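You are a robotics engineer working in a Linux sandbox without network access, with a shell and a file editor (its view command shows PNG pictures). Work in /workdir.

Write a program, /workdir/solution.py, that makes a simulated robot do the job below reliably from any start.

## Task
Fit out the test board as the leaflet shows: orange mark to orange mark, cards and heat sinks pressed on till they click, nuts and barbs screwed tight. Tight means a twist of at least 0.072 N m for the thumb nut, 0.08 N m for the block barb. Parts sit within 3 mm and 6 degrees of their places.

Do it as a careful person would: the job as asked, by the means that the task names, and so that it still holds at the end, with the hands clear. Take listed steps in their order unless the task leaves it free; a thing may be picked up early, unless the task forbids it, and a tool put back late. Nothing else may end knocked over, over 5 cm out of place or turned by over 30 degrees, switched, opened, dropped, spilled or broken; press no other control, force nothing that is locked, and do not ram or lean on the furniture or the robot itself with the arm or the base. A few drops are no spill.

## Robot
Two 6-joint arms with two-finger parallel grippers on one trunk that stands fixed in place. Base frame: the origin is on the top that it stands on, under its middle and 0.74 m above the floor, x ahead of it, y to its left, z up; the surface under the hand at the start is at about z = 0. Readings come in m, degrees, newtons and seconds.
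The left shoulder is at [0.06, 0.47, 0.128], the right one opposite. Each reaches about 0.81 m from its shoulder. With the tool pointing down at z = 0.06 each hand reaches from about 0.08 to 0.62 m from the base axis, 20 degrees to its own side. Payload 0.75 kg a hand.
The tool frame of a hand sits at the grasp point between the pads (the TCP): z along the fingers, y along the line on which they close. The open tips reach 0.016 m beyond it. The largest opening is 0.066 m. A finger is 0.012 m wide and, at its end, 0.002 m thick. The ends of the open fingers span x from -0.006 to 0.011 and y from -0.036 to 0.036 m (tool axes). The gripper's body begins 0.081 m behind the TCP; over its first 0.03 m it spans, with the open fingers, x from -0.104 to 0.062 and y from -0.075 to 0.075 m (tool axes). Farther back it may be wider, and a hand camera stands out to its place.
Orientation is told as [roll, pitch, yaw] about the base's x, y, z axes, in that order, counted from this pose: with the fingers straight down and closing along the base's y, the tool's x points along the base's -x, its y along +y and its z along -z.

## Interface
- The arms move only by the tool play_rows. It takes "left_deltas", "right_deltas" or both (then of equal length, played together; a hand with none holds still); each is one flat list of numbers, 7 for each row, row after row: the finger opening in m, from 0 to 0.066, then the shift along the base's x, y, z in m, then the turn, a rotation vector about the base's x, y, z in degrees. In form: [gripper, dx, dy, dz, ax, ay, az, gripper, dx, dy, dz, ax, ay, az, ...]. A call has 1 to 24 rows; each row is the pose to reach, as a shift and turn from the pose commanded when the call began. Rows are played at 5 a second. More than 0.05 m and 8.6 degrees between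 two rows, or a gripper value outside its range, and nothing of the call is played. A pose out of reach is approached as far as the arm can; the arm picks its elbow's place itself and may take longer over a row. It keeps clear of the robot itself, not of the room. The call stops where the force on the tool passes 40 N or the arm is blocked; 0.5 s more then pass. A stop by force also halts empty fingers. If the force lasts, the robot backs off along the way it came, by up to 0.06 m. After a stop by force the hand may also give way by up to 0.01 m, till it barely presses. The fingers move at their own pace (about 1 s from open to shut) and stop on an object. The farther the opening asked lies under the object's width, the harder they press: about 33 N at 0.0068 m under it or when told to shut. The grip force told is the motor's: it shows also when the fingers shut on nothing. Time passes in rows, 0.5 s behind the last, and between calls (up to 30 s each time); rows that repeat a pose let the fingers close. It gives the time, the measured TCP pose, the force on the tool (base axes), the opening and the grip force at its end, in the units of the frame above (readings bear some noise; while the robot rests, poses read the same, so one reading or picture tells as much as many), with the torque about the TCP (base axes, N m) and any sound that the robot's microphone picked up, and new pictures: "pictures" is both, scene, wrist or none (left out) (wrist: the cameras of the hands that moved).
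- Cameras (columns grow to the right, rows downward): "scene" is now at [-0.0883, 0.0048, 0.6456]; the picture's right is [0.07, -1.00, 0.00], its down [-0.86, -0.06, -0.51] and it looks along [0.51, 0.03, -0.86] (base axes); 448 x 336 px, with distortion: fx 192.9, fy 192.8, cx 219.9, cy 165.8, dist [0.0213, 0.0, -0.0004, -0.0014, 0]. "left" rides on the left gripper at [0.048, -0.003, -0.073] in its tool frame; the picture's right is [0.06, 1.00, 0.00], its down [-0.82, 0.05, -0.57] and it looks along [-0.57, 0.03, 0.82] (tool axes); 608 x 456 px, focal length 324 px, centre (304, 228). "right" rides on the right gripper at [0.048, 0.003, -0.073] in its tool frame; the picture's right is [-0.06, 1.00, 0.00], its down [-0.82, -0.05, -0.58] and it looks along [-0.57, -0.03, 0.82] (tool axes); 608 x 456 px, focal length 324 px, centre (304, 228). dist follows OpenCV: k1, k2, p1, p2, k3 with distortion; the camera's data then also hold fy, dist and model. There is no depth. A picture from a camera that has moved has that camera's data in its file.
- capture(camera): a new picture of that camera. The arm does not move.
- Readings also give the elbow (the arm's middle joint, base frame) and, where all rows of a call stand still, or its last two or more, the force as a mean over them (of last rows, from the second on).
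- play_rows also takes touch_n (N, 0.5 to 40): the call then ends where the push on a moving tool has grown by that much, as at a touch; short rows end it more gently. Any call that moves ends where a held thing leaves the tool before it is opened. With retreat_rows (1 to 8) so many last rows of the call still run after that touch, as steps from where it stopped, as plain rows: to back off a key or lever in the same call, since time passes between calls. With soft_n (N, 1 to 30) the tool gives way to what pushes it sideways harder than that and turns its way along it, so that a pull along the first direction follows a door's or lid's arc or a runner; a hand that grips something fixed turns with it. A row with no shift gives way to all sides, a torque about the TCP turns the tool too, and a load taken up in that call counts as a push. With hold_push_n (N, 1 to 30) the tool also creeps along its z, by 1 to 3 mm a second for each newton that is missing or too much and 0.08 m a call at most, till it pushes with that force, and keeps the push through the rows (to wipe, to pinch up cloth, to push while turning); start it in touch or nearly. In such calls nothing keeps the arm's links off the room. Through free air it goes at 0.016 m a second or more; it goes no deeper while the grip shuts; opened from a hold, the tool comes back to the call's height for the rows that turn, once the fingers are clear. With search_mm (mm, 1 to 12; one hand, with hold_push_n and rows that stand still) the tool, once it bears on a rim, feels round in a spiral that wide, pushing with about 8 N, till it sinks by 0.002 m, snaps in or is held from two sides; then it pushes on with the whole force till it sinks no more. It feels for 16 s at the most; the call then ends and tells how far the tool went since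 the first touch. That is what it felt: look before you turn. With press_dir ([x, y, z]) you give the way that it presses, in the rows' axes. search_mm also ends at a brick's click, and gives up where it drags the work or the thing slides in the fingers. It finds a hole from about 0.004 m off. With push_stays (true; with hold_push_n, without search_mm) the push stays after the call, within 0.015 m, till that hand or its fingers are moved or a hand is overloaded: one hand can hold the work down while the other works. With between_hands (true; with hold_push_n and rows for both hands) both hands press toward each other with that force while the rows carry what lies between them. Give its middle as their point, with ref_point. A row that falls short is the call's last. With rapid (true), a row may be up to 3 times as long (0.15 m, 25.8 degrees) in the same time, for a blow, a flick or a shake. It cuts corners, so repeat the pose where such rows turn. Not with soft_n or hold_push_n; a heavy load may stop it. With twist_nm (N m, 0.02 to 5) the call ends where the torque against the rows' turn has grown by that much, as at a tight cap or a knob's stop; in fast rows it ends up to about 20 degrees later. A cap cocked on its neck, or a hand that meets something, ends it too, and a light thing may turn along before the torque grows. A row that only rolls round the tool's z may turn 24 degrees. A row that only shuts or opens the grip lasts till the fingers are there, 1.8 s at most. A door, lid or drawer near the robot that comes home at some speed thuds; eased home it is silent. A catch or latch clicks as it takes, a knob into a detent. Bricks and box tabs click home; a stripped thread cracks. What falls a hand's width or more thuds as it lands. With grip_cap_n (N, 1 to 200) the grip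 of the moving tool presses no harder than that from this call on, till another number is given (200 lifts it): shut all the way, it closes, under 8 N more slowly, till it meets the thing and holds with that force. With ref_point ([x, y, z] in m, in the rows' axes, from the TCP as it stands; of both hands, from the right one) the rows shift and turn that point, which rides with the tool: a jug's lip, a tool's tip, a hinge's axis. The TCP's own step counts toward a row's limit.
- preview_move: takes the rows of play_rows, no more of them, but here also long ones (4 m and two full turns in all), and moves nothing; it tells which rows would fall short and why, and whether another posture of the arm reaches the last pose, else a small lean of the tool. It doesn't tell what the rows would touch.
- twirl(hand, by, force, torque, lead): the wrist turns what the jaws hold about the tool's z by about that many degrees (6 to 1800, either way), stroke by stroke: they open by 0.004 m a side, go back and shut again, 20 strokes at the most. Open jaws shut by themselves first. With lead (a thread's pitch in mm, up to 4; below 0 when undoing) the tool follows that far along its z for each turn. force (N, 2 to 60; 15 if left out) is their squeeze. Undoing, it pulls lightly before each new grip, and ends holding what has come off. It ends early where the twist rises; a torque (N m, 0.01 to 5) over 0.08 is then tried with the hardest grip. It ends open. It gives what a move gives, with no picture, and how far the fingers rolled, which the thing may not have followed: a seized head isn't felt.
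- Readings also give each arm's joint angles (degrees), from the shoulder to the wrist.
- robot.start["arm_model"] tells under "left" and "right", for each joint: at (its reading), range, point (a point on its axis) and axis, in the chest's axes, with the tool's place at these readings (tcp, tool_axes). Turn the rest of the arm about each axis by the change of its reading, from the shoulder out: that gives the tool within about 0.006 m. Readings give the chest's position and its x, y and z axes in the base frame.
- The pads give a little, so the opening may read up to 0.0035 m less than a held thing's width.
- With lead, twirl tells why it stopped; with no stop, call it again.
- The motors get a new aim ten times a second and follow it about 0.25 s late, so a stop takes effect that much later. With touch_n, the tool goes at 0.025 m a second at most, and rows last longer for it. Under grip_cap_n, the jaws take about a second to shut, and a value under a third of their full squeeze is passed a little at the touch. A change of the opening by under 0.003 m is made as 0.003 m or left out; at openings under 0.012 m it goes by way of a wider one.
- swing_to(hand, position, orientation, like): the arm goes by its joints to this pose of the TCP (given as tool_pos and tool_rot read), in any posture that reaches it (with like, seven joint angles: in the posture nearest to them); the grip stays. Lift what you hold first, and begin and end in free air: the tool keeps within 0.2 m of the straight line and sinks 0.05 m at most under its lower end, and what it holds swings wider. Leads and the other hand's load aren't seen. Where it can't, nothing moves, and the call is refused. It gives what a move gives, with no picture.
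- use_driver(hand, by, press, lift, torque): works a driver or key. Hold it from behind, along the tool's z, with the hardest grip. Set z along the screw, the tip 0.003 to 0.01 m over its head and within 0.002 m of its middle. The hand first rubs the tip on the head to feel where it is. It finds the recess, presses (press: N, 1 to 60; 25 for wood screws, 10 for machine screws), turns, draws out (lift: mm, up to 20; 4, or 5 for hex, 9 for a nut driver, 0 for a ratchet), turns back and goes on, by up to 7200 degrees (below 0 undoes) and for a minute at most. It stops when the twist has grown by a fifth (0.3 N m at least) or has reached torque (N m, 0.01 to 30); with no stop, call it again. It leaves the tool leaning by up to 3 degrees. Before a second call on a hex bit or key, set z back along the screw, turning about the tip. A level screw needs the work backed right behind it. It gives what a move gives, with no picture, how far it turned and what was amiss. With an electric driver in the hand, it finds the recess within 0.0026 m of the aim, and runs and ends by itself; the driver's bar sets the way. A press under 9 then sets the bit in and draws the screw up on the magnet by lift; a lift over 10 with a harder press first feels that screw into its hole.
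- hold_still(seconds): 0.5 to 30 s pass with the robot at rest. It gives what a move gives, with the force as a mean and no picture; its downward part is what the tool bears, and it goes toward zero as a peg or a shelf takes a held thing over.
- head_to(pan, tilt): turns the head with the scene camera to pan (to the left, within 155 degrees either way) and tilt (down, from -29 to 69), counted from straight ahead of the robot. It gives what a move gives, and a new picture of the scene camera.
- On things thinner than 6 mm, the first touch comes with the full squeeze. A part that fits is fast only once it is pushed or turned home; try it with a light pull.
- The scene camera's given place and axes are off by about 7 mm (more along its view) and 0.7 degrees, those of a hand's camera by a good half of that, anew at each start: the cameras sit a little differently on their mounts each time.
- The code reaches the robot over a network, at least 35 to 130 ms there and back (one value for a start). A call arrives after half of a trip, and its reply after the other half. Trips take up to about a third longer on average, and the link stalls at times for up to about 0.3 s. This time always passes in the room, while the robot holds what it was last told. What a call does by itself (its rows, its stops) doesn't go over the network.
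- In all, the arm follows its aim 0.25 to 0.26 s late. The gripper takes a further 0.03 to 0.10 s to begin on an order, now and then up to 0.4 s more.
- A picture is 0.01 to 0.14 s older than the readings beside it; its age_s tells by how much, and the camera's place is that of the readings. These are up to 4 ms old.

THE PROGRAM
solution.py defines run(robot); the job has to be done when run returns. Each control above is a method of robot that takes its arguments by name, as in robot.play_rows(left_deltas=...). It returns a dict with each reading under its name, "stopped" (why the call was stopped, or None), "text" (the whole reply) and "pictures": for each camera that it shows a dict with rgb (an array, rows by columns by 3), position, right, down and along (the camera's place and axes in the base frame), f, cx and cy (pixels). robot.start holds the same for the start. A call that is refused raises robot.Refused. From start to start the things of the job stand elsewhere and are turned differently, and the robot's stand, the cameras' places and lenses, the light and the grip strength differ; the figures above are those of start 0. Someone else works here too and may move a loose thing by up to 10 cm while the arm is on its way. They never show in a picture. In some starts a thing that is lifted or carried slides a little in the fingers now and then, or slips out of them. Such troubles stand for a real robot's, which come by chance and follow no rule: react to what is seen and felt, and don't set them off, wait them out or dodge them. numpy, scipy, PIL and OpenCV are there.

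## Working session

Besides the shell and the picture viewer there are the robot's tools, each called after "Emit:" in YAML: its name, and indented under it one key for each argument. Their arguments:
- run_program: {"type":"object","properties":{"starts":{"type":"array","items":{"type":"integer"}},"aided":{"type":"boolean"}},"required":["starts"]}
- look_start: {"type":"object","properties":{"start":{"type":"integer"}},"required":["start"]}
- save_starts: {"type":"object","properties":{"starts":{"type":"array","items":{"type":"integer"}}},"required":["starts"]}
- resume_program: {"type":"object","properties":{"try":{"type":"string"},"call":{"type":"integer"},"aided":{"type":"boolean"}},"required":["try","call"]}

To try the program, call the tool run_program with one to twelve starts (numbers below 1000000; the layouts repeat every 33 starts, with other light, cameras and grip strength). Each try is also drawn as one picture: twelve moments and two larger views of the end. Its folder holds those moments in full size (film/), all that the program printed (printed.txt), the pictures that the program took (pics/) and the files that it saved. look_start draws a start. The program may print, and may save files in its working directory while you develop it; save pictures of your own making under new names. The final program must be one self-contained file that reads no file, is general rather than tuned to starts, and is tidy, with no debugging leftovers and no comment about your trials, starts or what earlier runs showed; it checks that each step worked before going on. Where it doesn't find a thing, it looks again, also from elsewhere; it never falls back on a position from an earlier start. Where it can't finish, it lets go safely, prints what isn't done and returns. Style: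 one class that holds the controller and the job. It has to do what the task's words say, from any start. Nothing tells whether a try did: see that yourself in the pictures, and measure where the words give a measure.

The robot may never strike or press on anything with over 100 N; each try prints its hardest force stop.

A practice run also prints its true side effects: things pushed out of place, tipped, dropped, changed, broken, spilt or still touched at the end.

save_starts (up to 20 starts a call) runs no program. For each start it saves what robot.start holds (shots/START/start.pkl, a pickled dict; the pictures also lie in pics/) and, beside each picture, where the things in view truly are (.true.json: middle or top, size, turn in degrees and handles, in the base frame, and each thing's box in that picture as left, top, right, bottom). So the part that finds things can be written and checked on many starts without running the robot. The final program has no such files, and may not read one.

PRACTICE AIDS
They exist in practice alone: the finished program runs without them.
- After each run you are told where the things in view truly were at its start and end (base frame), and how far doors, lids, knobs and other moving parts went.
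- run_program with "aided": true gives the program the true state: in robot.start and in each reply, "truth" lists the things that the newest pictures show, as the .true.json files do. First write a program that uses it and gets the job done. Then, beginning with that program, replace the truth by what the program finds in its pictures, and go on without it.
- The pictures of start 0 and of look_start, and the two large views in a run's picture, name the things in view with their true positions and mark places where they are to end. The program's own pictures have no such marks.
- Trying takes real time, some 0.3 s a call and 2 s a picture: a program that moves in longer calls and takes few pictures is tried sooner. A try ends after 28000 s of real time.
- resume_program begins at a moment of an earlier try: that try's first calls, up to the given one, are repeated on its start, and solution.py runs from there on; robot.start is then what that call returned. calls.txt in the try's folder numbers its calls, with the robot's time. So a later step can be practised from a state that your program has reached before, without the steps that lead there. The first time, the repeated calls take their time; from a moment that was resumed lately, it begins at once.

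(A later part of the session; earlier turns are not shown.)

View /workdir/runs/032_start94/film.png

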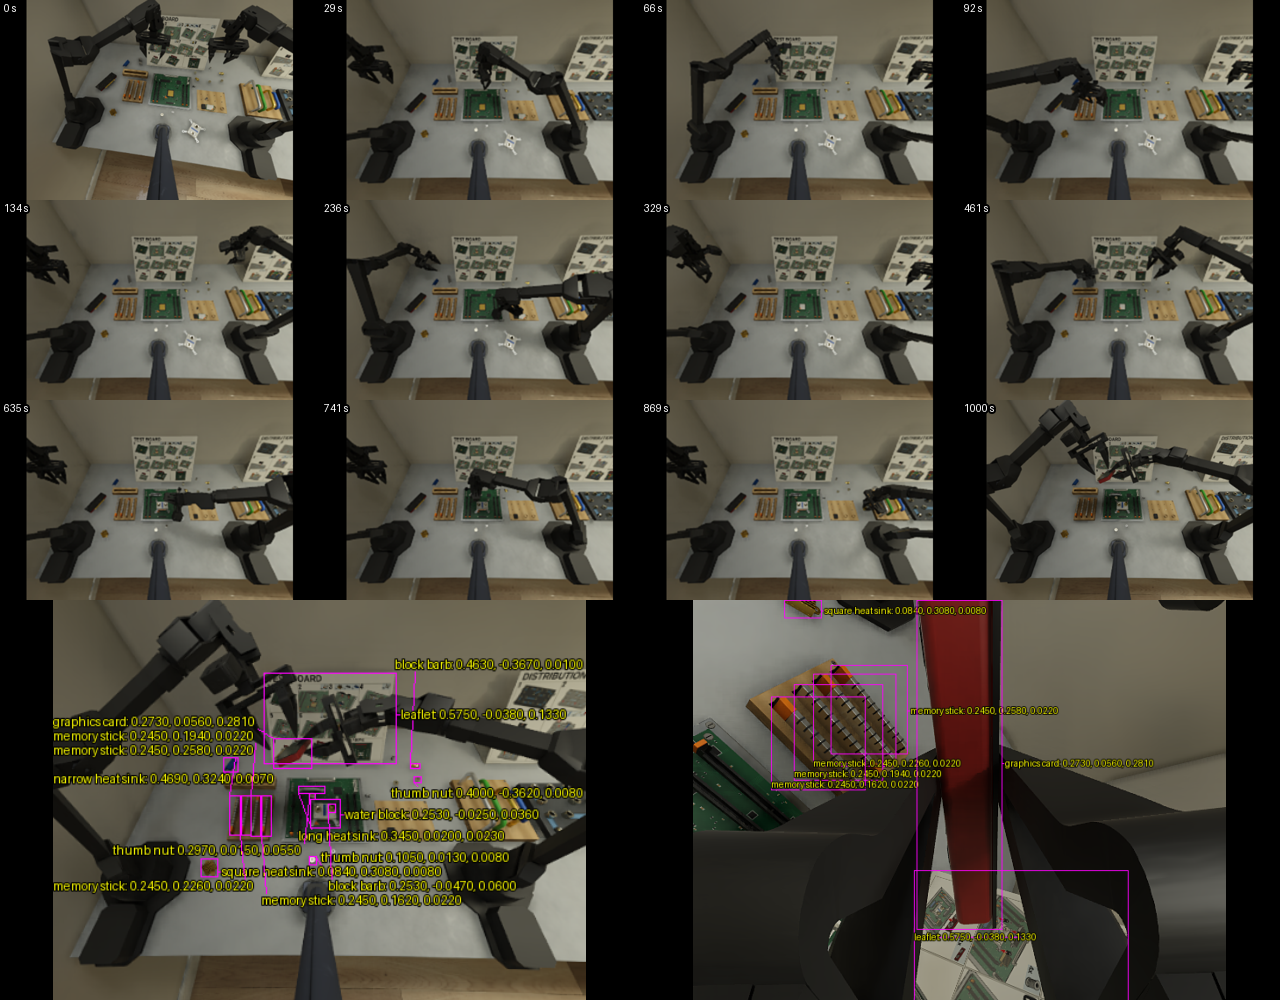

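```bash
cd /workdir; awk '/===== proc/,/===== long/' runs/032_start94/out.txt | cut -c1-200 | grep -v "  other\|saved" | head -60; echo ------85; grep -n "Setback" runs/032_start85/out.txt; awk '/===== memory/{n++} n==4' runs/032_start85/out.txt | cut -c1-200 | grep -v "  other\|saved" | awk '/aimed/{f=1} f' | head -130
```

```text
===== processor t 224.7
 125 examined 0.76 [0.0 0.0 0.0 | 0.0 0.0 0.0] 0.03 right processor at [ -60.9 -246.4   10.7] up [-0.18 -0.    0.98] true [ -61. -246.   10.] yaw -8.0 tilt 10 1.26
     take processor right 0 lean 10 w 32.2 fits True
 128 stand-off [-0.0 -0.0 -0.3 | -0.5 -0.4 -0.0] 0.77  
 130 arrived [0.3 -0.6 -0.3 | -0.0 -0.1 -0.2]  
 130 settled [0.3 -0.6 -0.3 | -0.0 -0.1 -0.2]  
 132 closed -0.20 17.50  
     133 play_rows stopped in row 3 (right hand): the held thing left the tool; the commanded pose is now the measured one | stopped: stopped in row 3 (right hand): the held thing left the tool; the c
Setback: stopped in row 3 (right hand): the held thing left the tool; the commanded pose is now the measured one.
 142 examined 0.75 [0.0 0.0 0.0 | 0.0 0.0 0.0] 0.26 right processor at [ -64.8 -245.9   10. ] up [-0.17 -0.01  0.98] true [ -65. -245.   10.] yaw -5.0 tilt 10 1.25
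     take processor right 1 lean 10 w 32.2 fits True
 145 stand-off [-0.1 0.0 0.2 | 0.6 -0.4 0.3] 0.74  
 147 arrived [0.2 -0.0 0.9 | 0.3 -0.1 -0.0]  
 149 settled [0.1 0.3 -0.3 | 0.3 -0.1 -0.1]  
 151 closed -0.20 18.20  
 153 grip [0.8 0.0 0.3 | 0.7 -1.0 0.1] 0.66 [1.2 0.0 0.5 | 0.7 -0.7 0.1] False  
 158 grip [0.0 0.1 -0.6 | -0.2 1.2 -0.2] 0.52 [1.2 0.1 -0.2 | 0.5 0.5 -0.1] True  
 161 grip [0.0 -0.1 0.1 | -0.2 -0.1 -0.1] 0.51 [1.2 0.1 -0.1 | 0.3 0.4 -0.2] True  
 165 aimed [0.3 0.8 5.2 | 0.1 -0.1 0.0]  
 166 dipped [-0.2 -0.4 0.1 | -0.5 0.1 0.1] [-0.4 -3.5  4.1]  
 166 lodged 0.07  
 176 verified [-0.3 -0.1 -0.2 | 0.5 -0.5 -0.1] 0.73 proud 0.16 processor at [-0.3 -0.1 19.7] up [0.01 0.01 1.  ] true [ 0.  0. 20.] yaw -90.0 tilt 0 
===== long heat sink t 304.4
------85
167:Setback: the memory stick is not home.
189:Setback: the memory stick is not home.
 327 aimed [-0.6 1.5 13.2 | -0.7 -0.7 0.1]  
 328 dipped [-0.6 1.7 14.6 | -0.5 -0.7 0.1] [-2.6  8.6 -0.5]  
 329   spiral [-1.4 1.9 10.6 | -0.2 -0.3 0.2] [-3.9  9.3 -0.5]  
 330   spiral [-0.7 4.9 6.1 | 0.5 -0.6 0.3] [  4.2 -13.   -1.1]  
 331 lowered [0.8 3.5 3.0 | 0.8 -0.9 0.3] [-2.7 10.1  1.5]  
 333 grip [-0.6 -0.1 -0.3 | 0.1 -4.6 0.3] 0.48 [0.6 1.0 -1.2 | -2.5 -4.9 -0.4] True  
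 333 lodged 5.96  
 334 press 8 [ 0.5 -1.9 12.6] -0.10 False  
 335 press 12 [ 1.6 -5.2 15.2] -0.11 False  
 336 press 16 [ 1.4 -2.7 17. ] -0.10 False  
 337 press 20 [ 2.7 -5.9 17.5] -0.11 False  
 338 press 24 [ 0.1 -0.9 17.2] -0.10 False  
 339 press 28 [-0.1  3.8 17.3] -0.01 False  
 340 press 32 [-1.5  5.4 18.7] -0.01 False  
 341 press 36 [ 2.6 -7.1 26.7] -0.11 False  
Setback: the memory stick is not home.
 351 grip [-0.0 -0.2 -0.0 | 0.6 -0.0 0.0] 0.48 [0.6 0.8 -1.3 | -1.8 -5.0 -0.4] True  
 354 grip [0.2 0.1 -0.2 | -0.4 0.2 -0.2] 0.52 [0.8 1.0 -1.5 | -2.2 -4.7 -0.5] True  
 358 aimed [-0.3 0.1 18.9 | 0.1 -0.0 0.0]  
 359 dipped [1.2 0.2 9.1 | 0.3 -0.1 -0.1] [0.5 1.9 3.5]  
 360 lowered [1.3 0.2 7.6 | -0.3 -0.5 -0.1] [  5.4 -13.3   3.4]  
 362 grip [-0.3 -0.2 0.3 | 0.3 -0.6 0.2] 0.50 [0.5 0.8 -1.1 | -1.9 -5.3 -0.3] True  
 362 lodged 7.24  
 363 press 8 [  5.3 -13.1  10.6] -0.42 False  
 364 press 12 [ 2.  -4.3 11.1] -0.42 False  
 365 press 16 [ 0.9  0.  10.4] -0.42 False  
 366 press 20 [ 3.  -9.4 15.3] -1.31 False  
 367 press 24 [ 2.2 -1.6 15.5] -1.31 False  
 368 press 28 [ 0.1  3.7 17.5] -1.31 False  
 369 press 32 [  4.8 -10.7  23.2] -1.39 False  
 370 press 36 [  4.1 -11.9  24. ] -1.38 False  
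 371 press 40 [ 1.6 -6.7 26. ] -1.37 False  
 372 press 44 [  4.5 -11.8  30. ] -1.36 False  
Setback: the memory stick is not home.
     hand over from left
 383 grip [-0.4 -0.2 0.6 | 1.0 -0.8 0.3] 0.45 [0.1 0.6 -0.6 | -0.9 -6.1 -0.1] True  
     take memory stick right 66 lean 35 w 6.8 fits False
 386 stand-off [0.3 0.5 0.6 | 0.6 -0.3 0.6] 0.51  
 388 arrived [0.8 1.1 1.9 | 0.3 0.0 -0.1]  
 389 settled [-0.6 0.2 -0.2 | -0.2 0.2 0.2]  
 391 closed -0.90 32.90  
 396 grip [0.1 -0.1 -0.3 | 0.5 1.2 0.4] 0.49 [-0.2 -0.1 0.1 | 0.5 0.9 0.4] False  
     hand over from right
 402 grip [-0.5 0.3 -0.3 | -0.2 -1.3 0.5] 0.60 [-0.7 0.2 -0.2 | 0.3 -0.4 0.8] True  
     take memory stick left 7 lean 35 w 6.8 fits True
 405 stand-off [-0.1 0.3 1.2 | -0.6 -0.1 0.0] 0.51  
 407 arrived [-0.4 0.7 -0.3 | 0.0 0.1 0.1]  
 407 settled [-0.4 0.7 -0.3 | 0.0 0.1 0.1]  
 409 closed -1.00 32.90  
 414 grip [0.7 -0.1 -0.1 | -0.1 0.5 -0.4] 0.62 [-0.1 -0.1 -0.2 | -0.1 0.5 -0.4] False  
 421 grip [-0.3 0.9 0.2 | -1.5 -0.4 0.1] 0.48 [-0.4 0.8 -0.0 | -1.7 0.1 -0.3] True  
 424 grip [0.1 -0.4 -0.2 | 1.2 0.3 0.3] 0.49 [-0.2 0.4 -0.2 | -0.4 0.3 -0.0] True  
 428 aimed [0.2 0.4 11.5 | 1.6 -0.2 0.2]  
 429 dipped [1.0 0.9 11.9 | 1.6 -0.2 0.4] [-2.9 10.  -1.3]  
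 430   spiral [1.1 -1.2 6.4 | 1.2 -0.3 0.4] [ 3.5 -7.9  4.6]  
 431 lowered [1.1 -1.1 6.3 | 0.8 -0.3 0.4] [  4.2 -12.4   1.5]  
 433 grip [-0.0 0.3 0.1 | -1.1 -0.0 -0.1] 0.53 [-0.3 0.6 -0.1 | -1.5 0.3 -0.2] True  
 433 lodged 6.78  
 434 press 8 [-1.8  5.1  7.9] 0.01 False  
 435 press 12 [-1.6  7.4  8. ] -0.71 False  
 436 press 16 [ 2.3 -5.7 15.3] -1.62 False  
 437 press 20 [ 2.8 -5.4 16.1] -1.72 False  
     438 play_rows heard: snap  
 438 press 24 [ 2.5 -5.5 13.8] -5.16 True  
===== graphics card t 653.4
 448 examined 0.75 [0.0 0.0 0.3 | 0.0 0.0 0.0] 6.89 left graphics card at [190.8 282.7   8.5] up [ 1.  0. -0.]  1.18
     take graphics card left 53 lean 31 w 50 fits False
 451 stand-off [-0.0 -0.2 -0.0 | 0.0 0.1 -0.0] 0.78  
 453 arrived [-0.9 1.3 -1.5 | 0.1 0.1 0.2]  
 459 settled [-1.6 0.1 -0.7 | -0.8 -0.9 0.7]  
 461 closed -0.40 33.40  
 463 grip [0.8 -0.0 -0.5 | -0.3 1.4 -0.2] 0.71 [0.9 -0.0 -0.7 | -0.3 2.2 -0.2] False  
     hand over from left
 468 grip [-0.7 -0.2 1.4 | 2.5 -1.7 1.3] 0.49 [0.2 -0.2 0.7 | 2.2 0.5 1.2] True  
     take graphics card right 8 lean 18 w 16.5 fits True
 471 stand-off [0.6 0.1 -0.3 | -0.0 0.4 0.0] 0.54  
 473 arrived [-0.4 -0.6 2.4 | 0.0 -0.0 0.3]  
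 479 settled [-0.1 -0.6 1.5 | 0.2 0.1 -0.3]  
 481 closed -0.20 33.20  
 486 grip [-2.3 0.0 -1.3 | -0.4 1.9 -0.2] 0.67 [-1.9 0.0 -2.9 | -0.4 1.8 -0.2] False  
 492 grip [3.0 0.5 0.3 | -0.6 -2.0 -0.0] 0.49 [1.1 0.5 -2.7 | -1.0 -0.2 -0.3] True  
 495 grip [-1.1 -0.6 0.0 | 1.0 0.0 0.5] 0.49 [0.1 -0.1 -2.6 | -0.1 -0.2 0.2] True  
 499 aimed [0.3 -0.6 12.9 | 0.6 0.2 0.2]  
 500 dipped [-0.9 -1.4 6.4 | 0.1 0.8 -0.0] [-5.7 -6.8  0.2]  
 501 lowered [-0.8 -0.9 2.1 | 0.2 0.9 -0.1] [-3.8 -4.   3.5]  
 503 grip [0.8 0.1 0.4 | -0.0 0.1 -0.1] 0.39 [0.9 -0.0 -2.2 | -0.1 -0.1 0.1] True  
 503 lodged 2.30  
 504 press 8 [-2.3 -2.5  6.5] -0.29 False  
 505 press 12 [-2.2  0.   5.7] -0.27 False  
 506 press 16 [-2.3 -2.   7.9] -0.26 False  
     507 play_rows heard: snap  
 507 press 20 [ 3.9  5.9 10.7] -1.37 True  
LEFT [('processor', 1), ('long heat sink', 1), ('square heat sink', 1), ('narrow heat sink', 1), ('water block', 1), ('mounting spring', 4), ('thumb nut', 4), ('block barb', 2)]
```

```bash
cd /workdir; cat src/80_handle.py
```

```text
    # -------------------------------------------------------------------------- taking and putting down

    def opening_at(self, arm, tool, width, part):
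        """How far the fingers can open around a part, with the tool there."""
        wide = min(width + PLAY[1], 66)
        roomy = self.is_free(arm, joints_for(arm, tool)[None], 0, wide, part, alone=True)[0]
        return wide if roomy else min(width + PLAY[0], 66)

    def holds(self, arm):
        return arm.load is not None and max(arm.grasp.width - 4, 0.8) < arm.width < arm.grasp.width + 2.5

    def make_do(self, arm):
        """Where the shut fingers have their part by another width than they should, takes that as a hold to carry it by."""
        if not self.holds(arm) and arm.opening == 0 and arm.width > 2:
            arm.grasp = Record(tool=arm.grasp.tool, width=arm.width + 1, fits=False)

    def holder(self, part):
        return next((arm for arm in self.arms if arm.load is part), None)

    def held_pose(self, arm):
        return self.tool(arm) @ arm.grip

    def shut(self, arm, squeeze):
        self.set_fingers(arm, 0, grip_cap_n=squeeze)
        self.play(arm, [arm.q], touches=True)

    def take(self, arm, part, grasp):
        """Takes a part from where it rests, or from the other hand."""
        kind, tool, giver = part.kind, part.pose @ grasp.start, self.other(arm)
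        opening, self.sought = self.opening_at(arm, tool, grasp.span, part), tool
        self.set_fingers(arm, opening, grip_cap_n=200)
        self.travel(arm, joints_for(arm, backed(tool, STAND_OFF)), rest=2)
        view = self.look(arm)
        doubt = doubt_along(view.pose[:3, 3] - part.seen[:3, 3], 0.25, 1, 30 / kind.radius)
        seen, _, share = fit_edges(self.sights_of(part, [view]), part.seen, doubt)
        self.note('stand-off', part, gap(seen, part.seen), share)
        if share < 0.5 * part.share:
            raise Setback(f'the {kind.name} is not where it was')
        tool = frame((seen[:3, 3] - part.seen[:3, 3]) * (1, 1, giver.load is part)) @ tool
        self.slide(arm, backed(tool, 0.8 * STAND_OFF), backed(tool, 4), speed=12, rest=2)
        self.slide(arm, tool, speed=4, rest=2)
        self.note('arrived', part, gap(tool, self.tool(arm)))
        for bar, tries in ((9, 1), (4, 5)):
            if length(gap(tool, self.tool(arm))[:3]) > bar:
                raise Setback(f'the fingers do not get around the {kind.name}')
            self.settle(arm, tool, frame(TIP * Z), np.r_[1.1, 1.1, min(kind.half[2] / 5, 1), [2 * DEG] * 3], tries)
        miss = gap(invert(self.tool(arm)) @ tool, UPRIGHT) * (1, 0, 1, 0, 1, 0)
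        self.note('settled', part, gap(tool, self.tool(arm)))
        self.shut(arm, kind.squeeze)
        arm.load, arm.grasp, arm.grip, arm.share = part, grasp, nudged(UPRIGHT, miss) @ invert(grasp.tool), 0
        self.note('closed', part, arm.width - grasp.width, arm.squeeze)
        if grasp.start is not grasp.tool:
            self.make_do(arm)
        if not self.holds(arm):
            arm.load = None
            self.set_fingers(arm, opening)
            raise Setback(f'the fingers missed the {kind.name}')
        if giver.load is part:
            self.let_go(giver)
        else:
            self.slide(arm, raised(self.tool(arm), LIFT), speed=8, rest=2)
        self.check_grip(arm)

    def call_witness(self, arm):
        """Has the other hand's camera look at the part that the arm holds from the side. Gives that arm if it got there."""
        other, kind, pose, now = self.other(arm), arm.load.kind, self.held_pose(arm), arm.q
        if other.load is not None or not kind.folds:
            return None
        q = self.camera_at(other, pose[:3, 3], 1.6, np.array([130, 210]) + 0.7 * kind.radius, 2000, 130)
        for arm.q in joints_for(arm, np.array([raised(self.tool(arm), height) for height in (-35, 0, 25)])):
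            q = q[within_range(other, q, 2 * DEG) & self.is_free(other, q, 4, 66)]
        arm.q, eyes = now, (true_tool(other, q) @ mount_frame(other))[:, :3, 3]
        hidden = sum(hidden_by(model, (invert(T) @ pose)[:3, 3], carry(invert(T), eyes)) for model, T in self.bodies(arm)[2:])
        rays, side = eyes - pose[:3, 3], pose[:3, np.argmin(kind.half)] if len(kind.homes) else self.tool(arm)[:3, 1]
        costs = hidden + length(rays) / 400 + 0.1 * np.abs(q - other.q).max(1) - np.abs(unit(rays) @ side)
        return next((other for goal in q[np.argsort(costs)[:4]] if self.reaches(other, goal)), None)

    def check_grip(self, arm, witness=None):
        """Finds where the part lies in the hand, from the hand's own picture and that of a witness."""
        own, beside = self.look(arm), witness and self.look(witness)
        if not self.holds(arm):
            raise Setback(f'the {arm.load.kind.name} has slipped out')
        grip, share, flipped = self.grip_in(arm, own, beside)
        self.note('grip', arm.load, gap(grip, arm.grip), share, gap(grip, invert(arm.grasp.tool)), bool(beside))
        if flipped:
            arm.grip, arm.grasp = arm.grip @ HALF_TURN, Record(**{**vars(arm.grasp), 'tool': HALF_TURN @ arm.grasp.tool})
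            raise Setback(f'the {arm.load.kind.name} lies the other way round in the hand')
        arm.grip, arm.share = grip, share

    def grip_in(self, arm, own, beside):
        """The held part's frame in the tool's, how well the pictures bear it out, and whether it lies end for end.

        It may have slid or swung between the pads; from a grip that serves for fitting it hardly rolls out of their plane."""
        kind, back, pose, nominal = arm.load.kind, invert(own.tool), own.tool @ arm.grip, invert(arm.grasp.tool)
        views = [Record(rgb=view.rgb, f=view.f, centre=view.centre, pose=back @ view.pose,
                        blockers=[(model, back @ T) for model, T in view.blockers]) for view in (own, beside) if view]
        views[0].blockers[:2] = hand_bodies(UPRIGHT, arm.grasp.width)[:2]
        for view in views[1:]:
            view.blockers += [(model, back @ T) for model, T in self.bodies_near(kind, pose)
                              if (T[:3, 3] - pose[:3, 3]) @ (beside.pose[:3, 3] - pose[:3, 3]) > 0]
        sights = [(kind.model, view, view.blockers + [(BOARD, back)]) for view in views]
        flat = np.array([0, 1, 0, 1, 0, 1]) * (arm.grasp.fits and kind.folds > 0)

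        def score(poses, fine):
            edges, tints = likeness(kind.model, poses, views, fine)
            return edges + 0.5 * tints

        def fitted(start, doubt):
            grip, _, share = fit_edges(sights, start, doubt)
            askew = np.maximum(np.abs(gap(grip, nominal)) / np.r_[1.2, 1.2, 1.2, 2.5 * DEG, 2.5 * DEG, 1.5 * DEG] - 1, 0) @ flat
            return Record(grip=grip, share=share, askew=askew, value=share + score(grip[None], 1)[0] - 0.06 * askew)

        def in_plane(start):
            fit = fitted(start, loose)
            if fit.askew and beside:
                straight = nudged(start, -flat * gap(start, nominal))
                return max(fit, fitted(straight, doubt_of((1.5, 0.03, 1.5), (0.05, 3, 0.05))), key=lambda fit: fit.value)
            return fit

        down, roll = -back[:3, 2] * (1, 0, 1), 18 * bool(beside and not arm.grasp.fits)
        ray = views[0].pose[:3, 3] - arm.grip[:3, 3]
        loose = doubt_of(1.5, 3) if beside else doubt_along(ray, 0.1 if arm.share else 0.25, 0.7, (1, 2, 1))
        best = in_plane(arm.grip)
        if arm.share and not beside and length(gap(best.grip, arm.grip)[:3]) > 0.7:
            best = fitted(arm.grip, doubt_along(down, 2, 0.2, (1, 2, 1)))
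            if max(gap(best.grip, grip)[:3] @ down for grip in (arm.grip, nominal)) < -0.8:
                best = fitted(arm.grip, doubt_of(0.1, 0.5))
        if beside or not len(kind.homes):
            spread = np.r_[np.array([1, 0.3, 1]) * (2.5 if beside else 0.7), np.radians([1 + roll, 9, 1 + roll / 4])]
            draws, pads = self.random.normal(size=(6000 + 2000 * roll, 7)), frame((PAD_MIDDLE, 0, TIP - 5))
            steps = draws[:, :6] * spread + (1.5 + 3 * draws[:, 6:]) * np.r_[down, 0, 0, 0]
            poses = nudged(pads, steps) @ invert(pads) @ nudged(arm.grip, -flat * gap(arm.grip, nominal))
            poses = climb(score, poses[np.argsort(-score(poses, 0))[:10]], 0.3 * spread, self.random)[0]
            slid = frame(np.outer((2, 4, 6), down)) @ arm.grip
            moved = max(map(in_plane, [*poses[:5], *slid]), key=lambda fit: fit.value)
            along = moved.grip @ frame(np.outer((-10, -5, 5, 10), kind.long))
            moved = max([moved, *map(in_plane, along[:4 * bool(beside and len(kind.homes))])], key=lambda fit: fit.value)
            self.note('  other', None, gap(moved.grip, best.grip), moved.value, best.value, moved.share, best.share)
            if moved.value > best.value + 0.04 and moved.share > (0.9 * best.share if beside else 1.15 * best.share + 0.04):
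                best = moved
        return best.grip, best.share, bool(beside) and kind.folds == 1 and mark_evidence(sights, best.grip) < -0.7

    def let_go(self, arm):
        """Opens the fingers and draws the hand back."""
        self.relax(arm)
        part, tool = arm.load, self.tool(arm)
        opening = self.opening_at(arm, tool, arm.grasp.width, part)
        part.pose, arm.load = self.held_pose(arm), None
        self.set_fingers(arm, opening)
        self.relax(arm)
        self.slide(arm, backed(tool, STAND_OFF), speed=10, rest=2)

    def put_down(self, arm, pose):
        part, self.sought = arm.load, pose @ invert(arm.grip)
        self.travel(arm, joints_for(arm, raised(self.sought, LIFT)), rest=2)
        self.check_grip(arm)
        tool = pose @ invert(arm.grip)
        self.slide(arm, raised(tool, 15), raised(tool, 4), speed=12, rest=2)
        self.slide(arm, raised(tool, -2.5), speed=3, rest=2, touches=True)
        self.note('put', part, gap(self.held_pose(arm), pose))
        self.let_go(arm)
        part.pose = pose

    def can_pass(self, arm, pose, grasp):
        """Whether the other hand can take the held part at that pose with that grasp, and this one draw back then."""
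        part, taker, now, clear = arm.load, self.other(arm), arm.q, True
        given, taken = pose @ invert(arm.grip), pose @ grasp.tool
        for arm.q in joints_for(arm, np.array([backed(given, STAND_OFF), given])):
            clear &= self.is_free(taker, joints_for(taker, np.array([taken, backed(taken, STAND_OFF)])), 0,
                                  grasp.width + PLAY[1], part).all()
        arm.q = now
        return clear

    def hand_over(self, arm, places, costs):
        """Takes the part to the best meeting place (costs: places x the other hand's grasps) that suits both hands.

        The other hand takes it over there, unless it has shifted too far on the way."""
        part = arm.load
        for place, number in np.transpose(np.unravel_index(np.argsort(costs, None)[:200], costs.shape)):
            grasp = part.kind.grasps[number]
            if np.isfinite(costs[place, number]) and self.can_pass(arm, places[place], grasp):
                self.travel(arm, joints_for(arm, places[place] @ invert(arm.grip)), rest=2)
                self.check_grip(arm, self.call_witness(arm))
                part.pose = part.seen = self.held_pose(arm)
                part.share = 0.4
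                if self.can_pass(arm, part.pose, grasp):
                    self.take(self.other(arm), part, grasp)
                return
        raise Setback(f'the hands cannot pass the {part.kind.name}')

    def move_on(self, arm, plan, direct):
        """Takes the held part to its seat if direct and if the grip allows that, else to the best stop on the way."""
        part, kind, width = arm.load, arm.load.kind, arm.grasp.width
        seats, to_tool = self.free_seats(kind), invert(arm.grip)
        poses = kind.seats[seats, None] @ spins_of(kind)
        costs = self.reach_costs(arm, raised(poses, 1) @ to_tool, width, part, kind.entry + 25)
        if kind.way == 'screw':
            costs += np.abs(joints_for(arm, poses @ to_tool)[..., 5] + 0.9 * STROKE)
        if direct and arm.grasp.fits and np.isfinite(costs).any():
            seat, spin = np.unravel_index(np.argmin(costs), costs.shape)
            return self.fit(arm, seats[seat], poses[seat, spin])
        plan = plan if len(plan.table) else self.plan(part, True)
        cost, pose = self.table_stops(arm, part, arm.grip, width, plan)
        in_air = self.air_stops(arm, part, arm.grip, width, plan)
        if in_air.min() < cost:
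            return self.hand_over(arm, plan.air, in_air)
        if pose is None:
            places = self.table_places(part, frame(axes=(DOWN @ arm.grip)[None, :3, :3]))
            pose = self.table_stops(arm, part, arm.grip, width, Record(table=places, from_table=np.zeros(len(places))))[1]
        if pose is None:
            raise Setback(f'there is no place for the {kind.name}')
        return self.put_down(arm, pose)

    def pushes(self, arm, part, shift):
        """The cost and the frame at which the shut fingertips best begin to move a resting part by the shift.

        They push it from behind where there is room, and else drag it by its top."""
        way, draw, count = unit(shift), self.random.uniform, 15000
        points = carry(part.pose, part.kind.outline)
        low, middle, high = points[:, 2].min(), part.pose[:3, 3], points[:, 2].max()
        tips = middle + way * draw(((points - middle) @ way).min() - 10, 0.3 * part.kind.radius, (count, 1))
        tips[:, 2] = draw(low + 5, high + 3, count)
        leans = self.random.normal(size=(count, 2)) * draw(0.3, 1, (count, 1))
        tools = facing(np.c_[leans, -np.ones(count)], about(Z, draw(0, 7, count))[:, :3, 1], tips) @ frame((-PAD_MIDDLE, 0, -TIP))
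        tools, model = tools[within_range(arm, joints_for(arm, tools))][:2500], [(part.kind.model, part.pose)]
        fingers = carry(tools, hand_points(0)[0][hand_points(0)[1] < 2])
        meets = touching(fingers + 7 * way, 0, model) | touching(fingers - 2.5 * Z, 0, model)
        tools = tools[~touching(fingers, 0.8, model).any(1) & meets.any(1)]
        tips = tools[:, :3, 3] + TIP * tools[:, :3, 2]
        costs = (tips[:, 2] - low) / (high - low) + tools[:, 2, 2] + (tips[:, 2] > high) * length((tips - middle)[:, :2]) / 30
        for share in np.linspace(0, 1, 4)[:4 * len(tools)]:
            costs += self.reach_costs(arm, frame(share * (shift + 4 * way) - 3 * Z) @ tools, -PLAY[0], part, LIFT)
        return (costs.min(), tools[np.argmin(costs)]) if len(tools) else (np.inf, None)

    def shove(self, part):
        """Pushes a part that no grasp gets at to a place where one does."""
        kind, ground, options = part.kind, self.ground(part), []
        shifts = about(Z, np.arange(24) * np.pi / 12)[:, None, :3, 0] * np.arange(8, 161, 8)[:, None]
        poses = dropped(kind, (frame(shifts) @ part.pose).reshape(-1, 4, 4), ground).reshape(24, -1, 4, 4)
        clear = np.logical_and.accumulate(poses[..., 2, 3] < part.pose[2, 3] + 1.5, 1) & (length(shifts) > 10)
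        shifts, poses = shifts[clear], poses[clear]
        gains = self.grasp_costs(part, poses, LIFT).min((0, 2)) + length(shifts) / 60 if len(poses) else []
        for k in np.argsort(gains)[:min(np.isfinite(gains).sum(), 60)][::3]:
            for arm in self.free_arms():
                cost, tool = self.pushes(arm, part, shifts[k])
                options.append((cost + gains[k], arm, tool, k))
        cost, arm, tool, k = min(options, key=lambda option: option[0], default=[np.inf] * 4)
        self.note('shove', part, cost, len(poses), np.isfinite(gains).sum())
        if not np.isfinite(cost):
            raise Setback(f'no grasp gets the {kind.name} fitted')
        self.sought = tool
        self.set_fingers(arm, 0)
        self.travel(arm, joints_for(arm, backed(tool, STAND_OFF)), rest=2)
        self.look(arm)
        self.slide(arm, backed(tool, 0.8 * STAND_OFF), backed(tool, 4), tool, speed=6, rest=2)
        self.settle(arm, tool, frame(TIP * Z), np.r_[1.1, 1.1, 1.1, [3 * DEG] * 3])
        self.slide(arm, raised(tool, -4), frame(shifts[k] + 4 * unit(shifts[k]) - 4 * Z) @ tool, speed=3, rest=2, touches=True)
        part.pose = poses[k]
        self.slide(arm, backed(self.tool(arm), STAND_OFF), speed=8, rest=2)

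    def pick_up(self, part, aside):
        """Takes a resting part in the way that gets it fitted best. Gives the plan for that, or None if there is no way."""
        kind, place = part.kind, part.pose[:3, 3]
        cost, arm, grasp, plan = self.best_grasp(part, aside)
        near = joints_for(arm, part.pose @ grasp.start) if np.isfinite(cost) else None
        if not self.examine(part, self.nearest_arms(place) if near is None else [arm, self.other(arm)], near):
            self.note('not found', part)
            self.parts, self.missed_at = [other for other in self.parts if other is not part], place
            raise Setback(f'the {kind.name} is not where it was')
        if part.kind is not kind:
            raise Setback(f'that is a {part.kind.name}, not a {kind.name}')
        cost, arm, grasp, plan = self.best_grasp(part, aside)
        self.note('examined', part, part.share, gap(part.seen, part.pose), cost, arm.name)
        if not np.isfinite(cost):
            return None
        self.take(arm, part, grasp)
        return plan
```

```bash
cd /workdir; for s in 93 96 123; do echo ---- $s; awk '/===== graphics/{f=1} f' runs/032_start$s/out.txt | cut -c1-200 | grep -v "  other\|saved\|press \|stand-off\|arrived" | head -50; done; echo; awk '/===== narrow/,/===== water/' runs/032_start96/out.txt | cut -c1-160 | grep -v "  other\|saved\|press \|stand-off\|arrived\|settled\|closed"
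```

```text
---- 93
===== graphics card t 570.3
 358 examined 0.69 [0.0 0.0 -0.2 | 0.0 0.0 0.0] 6.36 left graphics card at [-239.6  260.8    8.7] up [ 1.    0.   -0.01] true [-240.  261.    8.] yaw -7.0 tilt 90 1.15
     take graphics card left 53 lean 31 w 50 fits False
Setback: the graphics card is not where it was.
 368 not found graphics card at [-239.6  260.8    8.7] up [ 1.    0.   -0.01] true [-276.  196.    8.] yaw -6.0 tilt 90 0.29
Setback: the graphics card is not where it was.
     search graphics card [-239.64  260.83    8.69]
 383 doubtful True graphics card at [-275.4  196.4    8.4] up [ 1.   -0.   -0.01] true [-276.  196.    8.] yaw -6.0 tilt 90 1.12
 387 examined 0.67 [0.0 0.0 -0.2 | 0.0 0.0 0.0] 11.30 left graphics card at [-275.5  196.2    8.6] up [ 1.  0. -0.] true [-276.  196.    8.] yaw -6.0 tilt 90 1.10
     take graphics card left IMPROVISED skew 0 span 52 lean 48 w 50.0 fits False
 392 settled [-0.4 0.7 0.2 | 0.0 -0.0 -0.2]  
 394 closed -0.40 31.10  
 396 grip [0.2 0.5 1.0 | 0.0 1.0 0.3] 0.69 [-0.3 0.5 1.2 | 0.0 1.0 0.3] False  
     hand over from left
 401 grip [-0.3 0.1 -0.2 | -0.3 -0.3 -0.2] 0.53 [-0.6 0.6 1.0 | -0.3 0.7 0.1] True  
     take graphics card right 1 lean 53 w 16.5 fits True
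 406 settled [1.0 -0.1 0.0 | -0.1 0.0 -0.0]  
 408 closed -0.30 30.80  
 413 grip [0.1 0.1 0.7 | -0.6 0.2 0.5] 0.68 [0.9 0.1 0.2 | -0.6 0.2 0.5] False  
 419 grip [5.2 -0.4 8.6 | 0.7 0.7 -0.4] 0.59 [6.2 -0.3 8.8 | 0.2 1.0 0.1] True  
 422 grip [-0.1 0.0 0.3 | -0.1 -0.1 -0.0] 0.59 [6.1 -0.3 9.1 | 0.1 0.9 0.0] True  
 426 aimed [1.1 1.4 15.0 | -0.1 0.2 -0.2]  
 427 dipped [0.0 0.4 6.0 | -0.9 0.7 -0.2] [-4.7 -8.3 -0.4]  
 428 lowered [0.8 0.7 3.3 | -0.9 0.5 -0.2] [6.  8.9 0. ]  
 430 grip [0.0 0.1 0.1 | -0.1 0.3 0.1] 0.53 [6.1 -0.2 9.2 | -0.0 1.2 0.1] True  
 430 lodged 3.31  
     432 play_rows heard: snap  
LEFT [('processor', 1), ('long heat sink', 1), ('square heat sink', 1), ('narrow heat sink', 1), ('water block', 1), ('mounting spring', 4), ('thumb nut', 4), ('block barb', 2)]
---- 96
===== graphics card t 822.9
 541 examined 0.72 [0.0 0.0 0.0 | 0.0 0.0 0.0] 13.49 left graphics card at [-121.5  195.5   10.7] up [0.99 0.01 0.1 ]  1.09
     take graphics card left IMPROVISED skew 10 span 54 lean 25 w 50.0 fits False
 546 settled [-0.5 0.3 0.1 | 0.1 0.2 0.2]  
 548 closed 1.80 32.50  
 550 grip [-0.4 0.8 0.1 | 0.4 -0.9 -0.1] 0.12 [-0.2 0.8 -0.3 | 0.4 -0.8 -0.1] False  
     hand over from left
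 554 grip [6.0 -7.8 29.1 | 25.1 -37.5 -9.1] 0.20 [5.7 -7.0 28.8 | 25.5 -38.2 -9.3] True  
     take graphics card right 1 lean 69 w 16.5 fits True
 559 settled [-0.9 -0.3 -0.2 | -0.0 0.1 0.1]  
 561 closed 6.60 32.80  
Setback: the fingers missed the graphics card.
     hand over from left
 571 grip [-6.0 1.6 9.0 | -21.5 1.7 -3.2] 0.52 [-0.3 -5.3 37.8 | 3.6 -38.0 -5.4] True  
     hand over from left
 576 grip [-0.1 -0.1 0.2 | -1.3 -0.1 -0.4] 0.55 [-0.3 -5.4 38.0 | 2.2 -38.2 -5.3] True  
     take graphics card right 1 lean 49 w 16.5 fits True
 582 settled [0.6 -0.2 0.3 | -0.0 -0.1 -0.0]  
 584 closed -0.30 32.90  
 589 grip [0.3 0.4 0.8 | -0.9 -0.1 0.7] 0.68 [0.8 0.4 0.3 | -0.9 -0.0 0.7] False  
 595 grip [0.8 -0.5 -0.8 | 1.2 0.4 -0.1] 0.57 [1.6 -0.0 -0.4 | 0.3 0.4 0.6] True  
 598 grip [0.2 -0.7 0.2 | 1.2 0.2 0.1] 0.59 [1.8 -0.7 -0.3 | 1.5 0.7 0.6] True  
 602 aimed [-0.3 0.4 12.2 | -0.3 -1.0 -0.2]  
 603 dipped [-0.3 -0.6 8.0 | -0.7 -0.7 -0.1] [-4.7 -8.   0.4]  
 604 lowered [0.5 -0.1 2.1 | -0.7 -0.9 -0.2] [2.4 2.4 6.6]  
 606 grip [0.2 -0.5 0.2 | 1.0 0.4 -0.0] 0.54 [2.0 -1.2 -0.1 | 2.4 1.1 0.6] True  
 606 lodged 2.04  
     607 play_rows heard: snap  
LEFT [('long heat sink', 1), ('mounting spring', 3), ('thumb nut', 3), ('block barb', 2), ('memory stick', 4)]
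---- 123
===== graphics card t 427.2
 279 examined 0.73 [0.0 0.0 -0.3 | 0.0 0.0 0.0] inf left graphics card at [-258.8  205.5    8.5] up [ 1.    0.   -0.01]  1.22
 279 shove 4.62 281 8  
 294 examined 0.75 [0.0 0.0 0.3 | 0.0 0.0 0.0] 11.98 left graphics card at [-139.3  202.3    8.4] up [ 1.  0. -0.]  1.24
     take graphics card left IMPROVISED skew 1 span 52 lean 31 w 50.0 fits False
 302 settled [-0.5 -0.0 0.3 | -0.2 0.3 -0.4]  
 304 closed -0.50 32.60  
 306 grip [-0.4 0.4 -0.3 | -0.9 -0.1 0.9] 0.85 [-0.6 0.4 -0.2 | -0.9 -0.3 0.9] False  
     hand over from left
 311 grip [-0.6 -0.1 0.3 | -0.3 0.2 0.2] 0.55 [-1.2 0.2 0.1 | -1.2 -0.1 1.0] True  
     take graphics card right 8 lean 71 w 16.5 fits True
 316 settled [-0.5 -0.2 -0.3 | 0.0 -0.0 0.0]  
 318 closed -0.30 32.70  
 323 grip [-1.6 0.2 -1.0 | -0.2 0.1 -0.0] 0.75 [-1.3 0.2 -0.6 | -0.2 0.1 -0.0] False  
 329 grip [2.6 0.1 -0.0 | 0.1 0.1 0.0] 0.55 [1.3 0.3 -0.6 | -0.2 0.1 0.0] True  
 332 grip [-0.0 -0.0 -0.0 | -0.0 -0.1 0.1] 0.55 [1.2 0.2 -0.7 | -0.2 0.1 0.1] True  
 334 aimed [0.5 -0.1 15.9 | -0.1 -0.0 -0.1]  
 335 dipped [-0.8 -0.4 5.7 | -0.8 0.5 0.2] [-6.  -8.   0.6]  
 336 lowered [-0.0 -0.2 2.1 | -0.5 0.4 0.1] [1.4 0.4 8.7]  
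 338 grip [-1.8 1.2 0.2 | -1.9 0.4 -1.3] 0.51 [-0.5 1.5 -0.5 | -2.1 0.5 -1.2] True  
 338 lodged 1.00  
     339 play_rows heard: snap  
LEFT [('processor', 1), ('long heat sink', 1), ('square heat sink', 1), ('narrow heat sink', 1), ('water block', 1), ('mounting spring', 4), ('thumb nut', 4), ('block barb', 2)]

===== narrow heat sink t 279.1
 171 examined 0.52 [0.0 0.0 -0.0 | 0.0 0.0 0.0] 7.02 left narrow heat sink at [-27.3 369.    7.1] up [-1. -0.  0.] true [-27. 369.   7.] yaw 162.0 tilt 90 1.04
     take narrow heat sink left 39 lean 45 w 48 fits False
 180 grip [-0.6 0.1 -0.1 | -0.2 -0.1 -0.1] 0.75 [-0.6 0.1 0.4 | -0.2 -0.3 -0.1] False  
 182 grip [0.0 -0.1 0.1 | 0.2 0.3 0.1] 0.75 [-0.6 0.0 0.5 | -0.0 0.0 -0.0] False  
 184 put [0.8 -0.2 0.4 | 0.1 -0.5 0.2]  
 193 examined 0.65 [0.0 0.0 0.4 | 0.0 0.0 0.0] 0.96 left narrow heat sink at [ 63.  393.7  10.3] up [-0.   -0.01  1.  ] true [ 63. 394.  10.] yaw -115.0 tilt 0 
     take narrow heat sink left 2 lean 31 w 14 fits True
 202 grip [-0.6 0.0 0.0 | -0.2 0.7 0.1] 0.61 [-0.6 0.0 -0.3 | -0.2 0.6 0.1] False  
 204 grip [0.1 -0.1 0.1 | 0.2 0.6 0.0] 0.60 [-0.5 -0.0 -0.2 | 0.0 1.2 0.2] False  
 206 put [1.1 -0.1 1.1 | -0.3 -0.4 0.6]  
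 215 examined 0.80 [0.0 0.0 1.0 | 0.0 0.0 0.0] 0.95 left narrow heat sink at [289.3 298.7  10. ] up [ 0. -0.  1.] true [289. 299.  10.] yaw 128.0 tilt 0 1.36
     take narrow heat sink left 9 lean 30 w 14 fits True
 224 grip [-0.8 0.0 -0.5 | 0.2 0.7 -0.0] 0.61 [-1.7 0.0 -0.3 | 0.2 0.8 -0.0] False  
 226 grip [0.1 -0.0 0.0 | 0.2 -0.4 0.0] 0.63 [-1.6 -0.0 -0.2 | 0.3 0.4 -0.0] False  
 228 put [0.4 -0.1 0.1 | 0.0 -0.3 0.5]  
 237 examined 0.76 [0.0 0.0 0.7 | 0.0 0.0 0.0] 0.96 left narrow heat sink at [263.2 283.1  10.1] up [-0.  0.  1.] true [263. 283.  10.] yaw -158.0 tilt 0 1.32
     take narrow heat sink left 9 lean 30 w 14 fits True
 247 grip [-0.5 0.1 -0.7 | 0.5 0.4 -0.4] 0.62 [-0.8 0.1 -0.1 | 0.5 -0.3 -0.4] False  
 249 grip [0.0 0.0 -0.0 | -0.1 0.1 0.0] 0.61 [-0.8 0.1 -0.1 | 0.4 -0.2 -0.4] False  
 251 put [-0.0 0.4 0.7 | 0.2 -0.3 -0.0]  
 260 examined 0.74 [0.0 0.0 0.2 | 0.0 0.0 0.0] 0.95 left narrow heat sink at [202.6 330.   10. ] up [-0.  0.  1.] true [202. 330.  10.] yaw -168.0 tilt 0 1.28
     take narrow heat sink left 9 lean 30 w 14 fits True
 275 grip [-0.3 -0.0 -0.3 | 0.1 -0.1 -0.1] 0.62 [-0.6 -0.0 -0.4 | 0.1 -0.3 -0.1] False  
 277 grip [0.0 -0.0 0.0 | 0.0 -0.1 -0.2] 0.62 [-0.5 -0.0 -0.4 | 0.2 -0.4 -0.3] False  
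Setback: the narrow heat sink has shifted in the fingers.
 283 grip [0.1 -0.1 -0.4 | 0.2 0.1 -0.0] 0.60 [-0.4 -0.1 -0.8 | 0.4 -0.3 -0.3] True  
Setback: the narrow heat sink has shifted in the fingers.
 288 grip [-0.0 0.0 0.1 | -0.0 0.1 0.2] 0.56 [-0.5 -0.0 -0.7 | 0.3 -0.2 -0.1] False  
 290 put [1.0 0.2 0.5 | -0.2 -0.2 0.1]  
 299 examined 0.74 [0.0 0.0 0.6 | 0.0 0.0 0.0] 2.31 left narrow heat sink at [209.4 267.7  10. ] up [-0.  0.  1.] true [209. 268.  10.] yaw 58.0 tilt 0 1.28
     take narrow heat sink left 7 lean 15 w 14 fits True
 310 grip [-0.0 0.1 0.4 | 0.1 -1.7 0.1] 0.58 [-0.1 0.1 -0.1 | 0.1 -2.1 0.1] False  
 315 grip [-0.0 -0.1 -1.2 | -0.4 2.1 -0.7] 0.55 [-0.1 0.0 -1.2 | -0.3 0.0 -0.6] True  
 318 grip [-0.0 0.0 0.2 | -0.2 -0.1 -0.1] 0.58 [-0.2 0.1 -1.0 | -0.5 -0.1 -0.7] True  
 322 aimed [1.0 -1.5 10.8 | 0.1 0.7 -0.3]  
 323 dipped [-0.2 -0.2 5.1 | 1.0 1.1 -0.1] [-3.   5.4  5.2]  
 324   spiral [-0.4 -0.2 2.2 | 1.1 1.4 0.0] [-0.2 -1.4  3. ]  
 326 grip [-0.1 0.0 0.2 | -0.4 -0.1 0.0] 0.56 [-0.3 0.1 -0.8 | -0.9 -0.1 -0.6] True  
 326 lodged 2.00  
     334 play_rows heard: snap  
===== water block t 524.8
```

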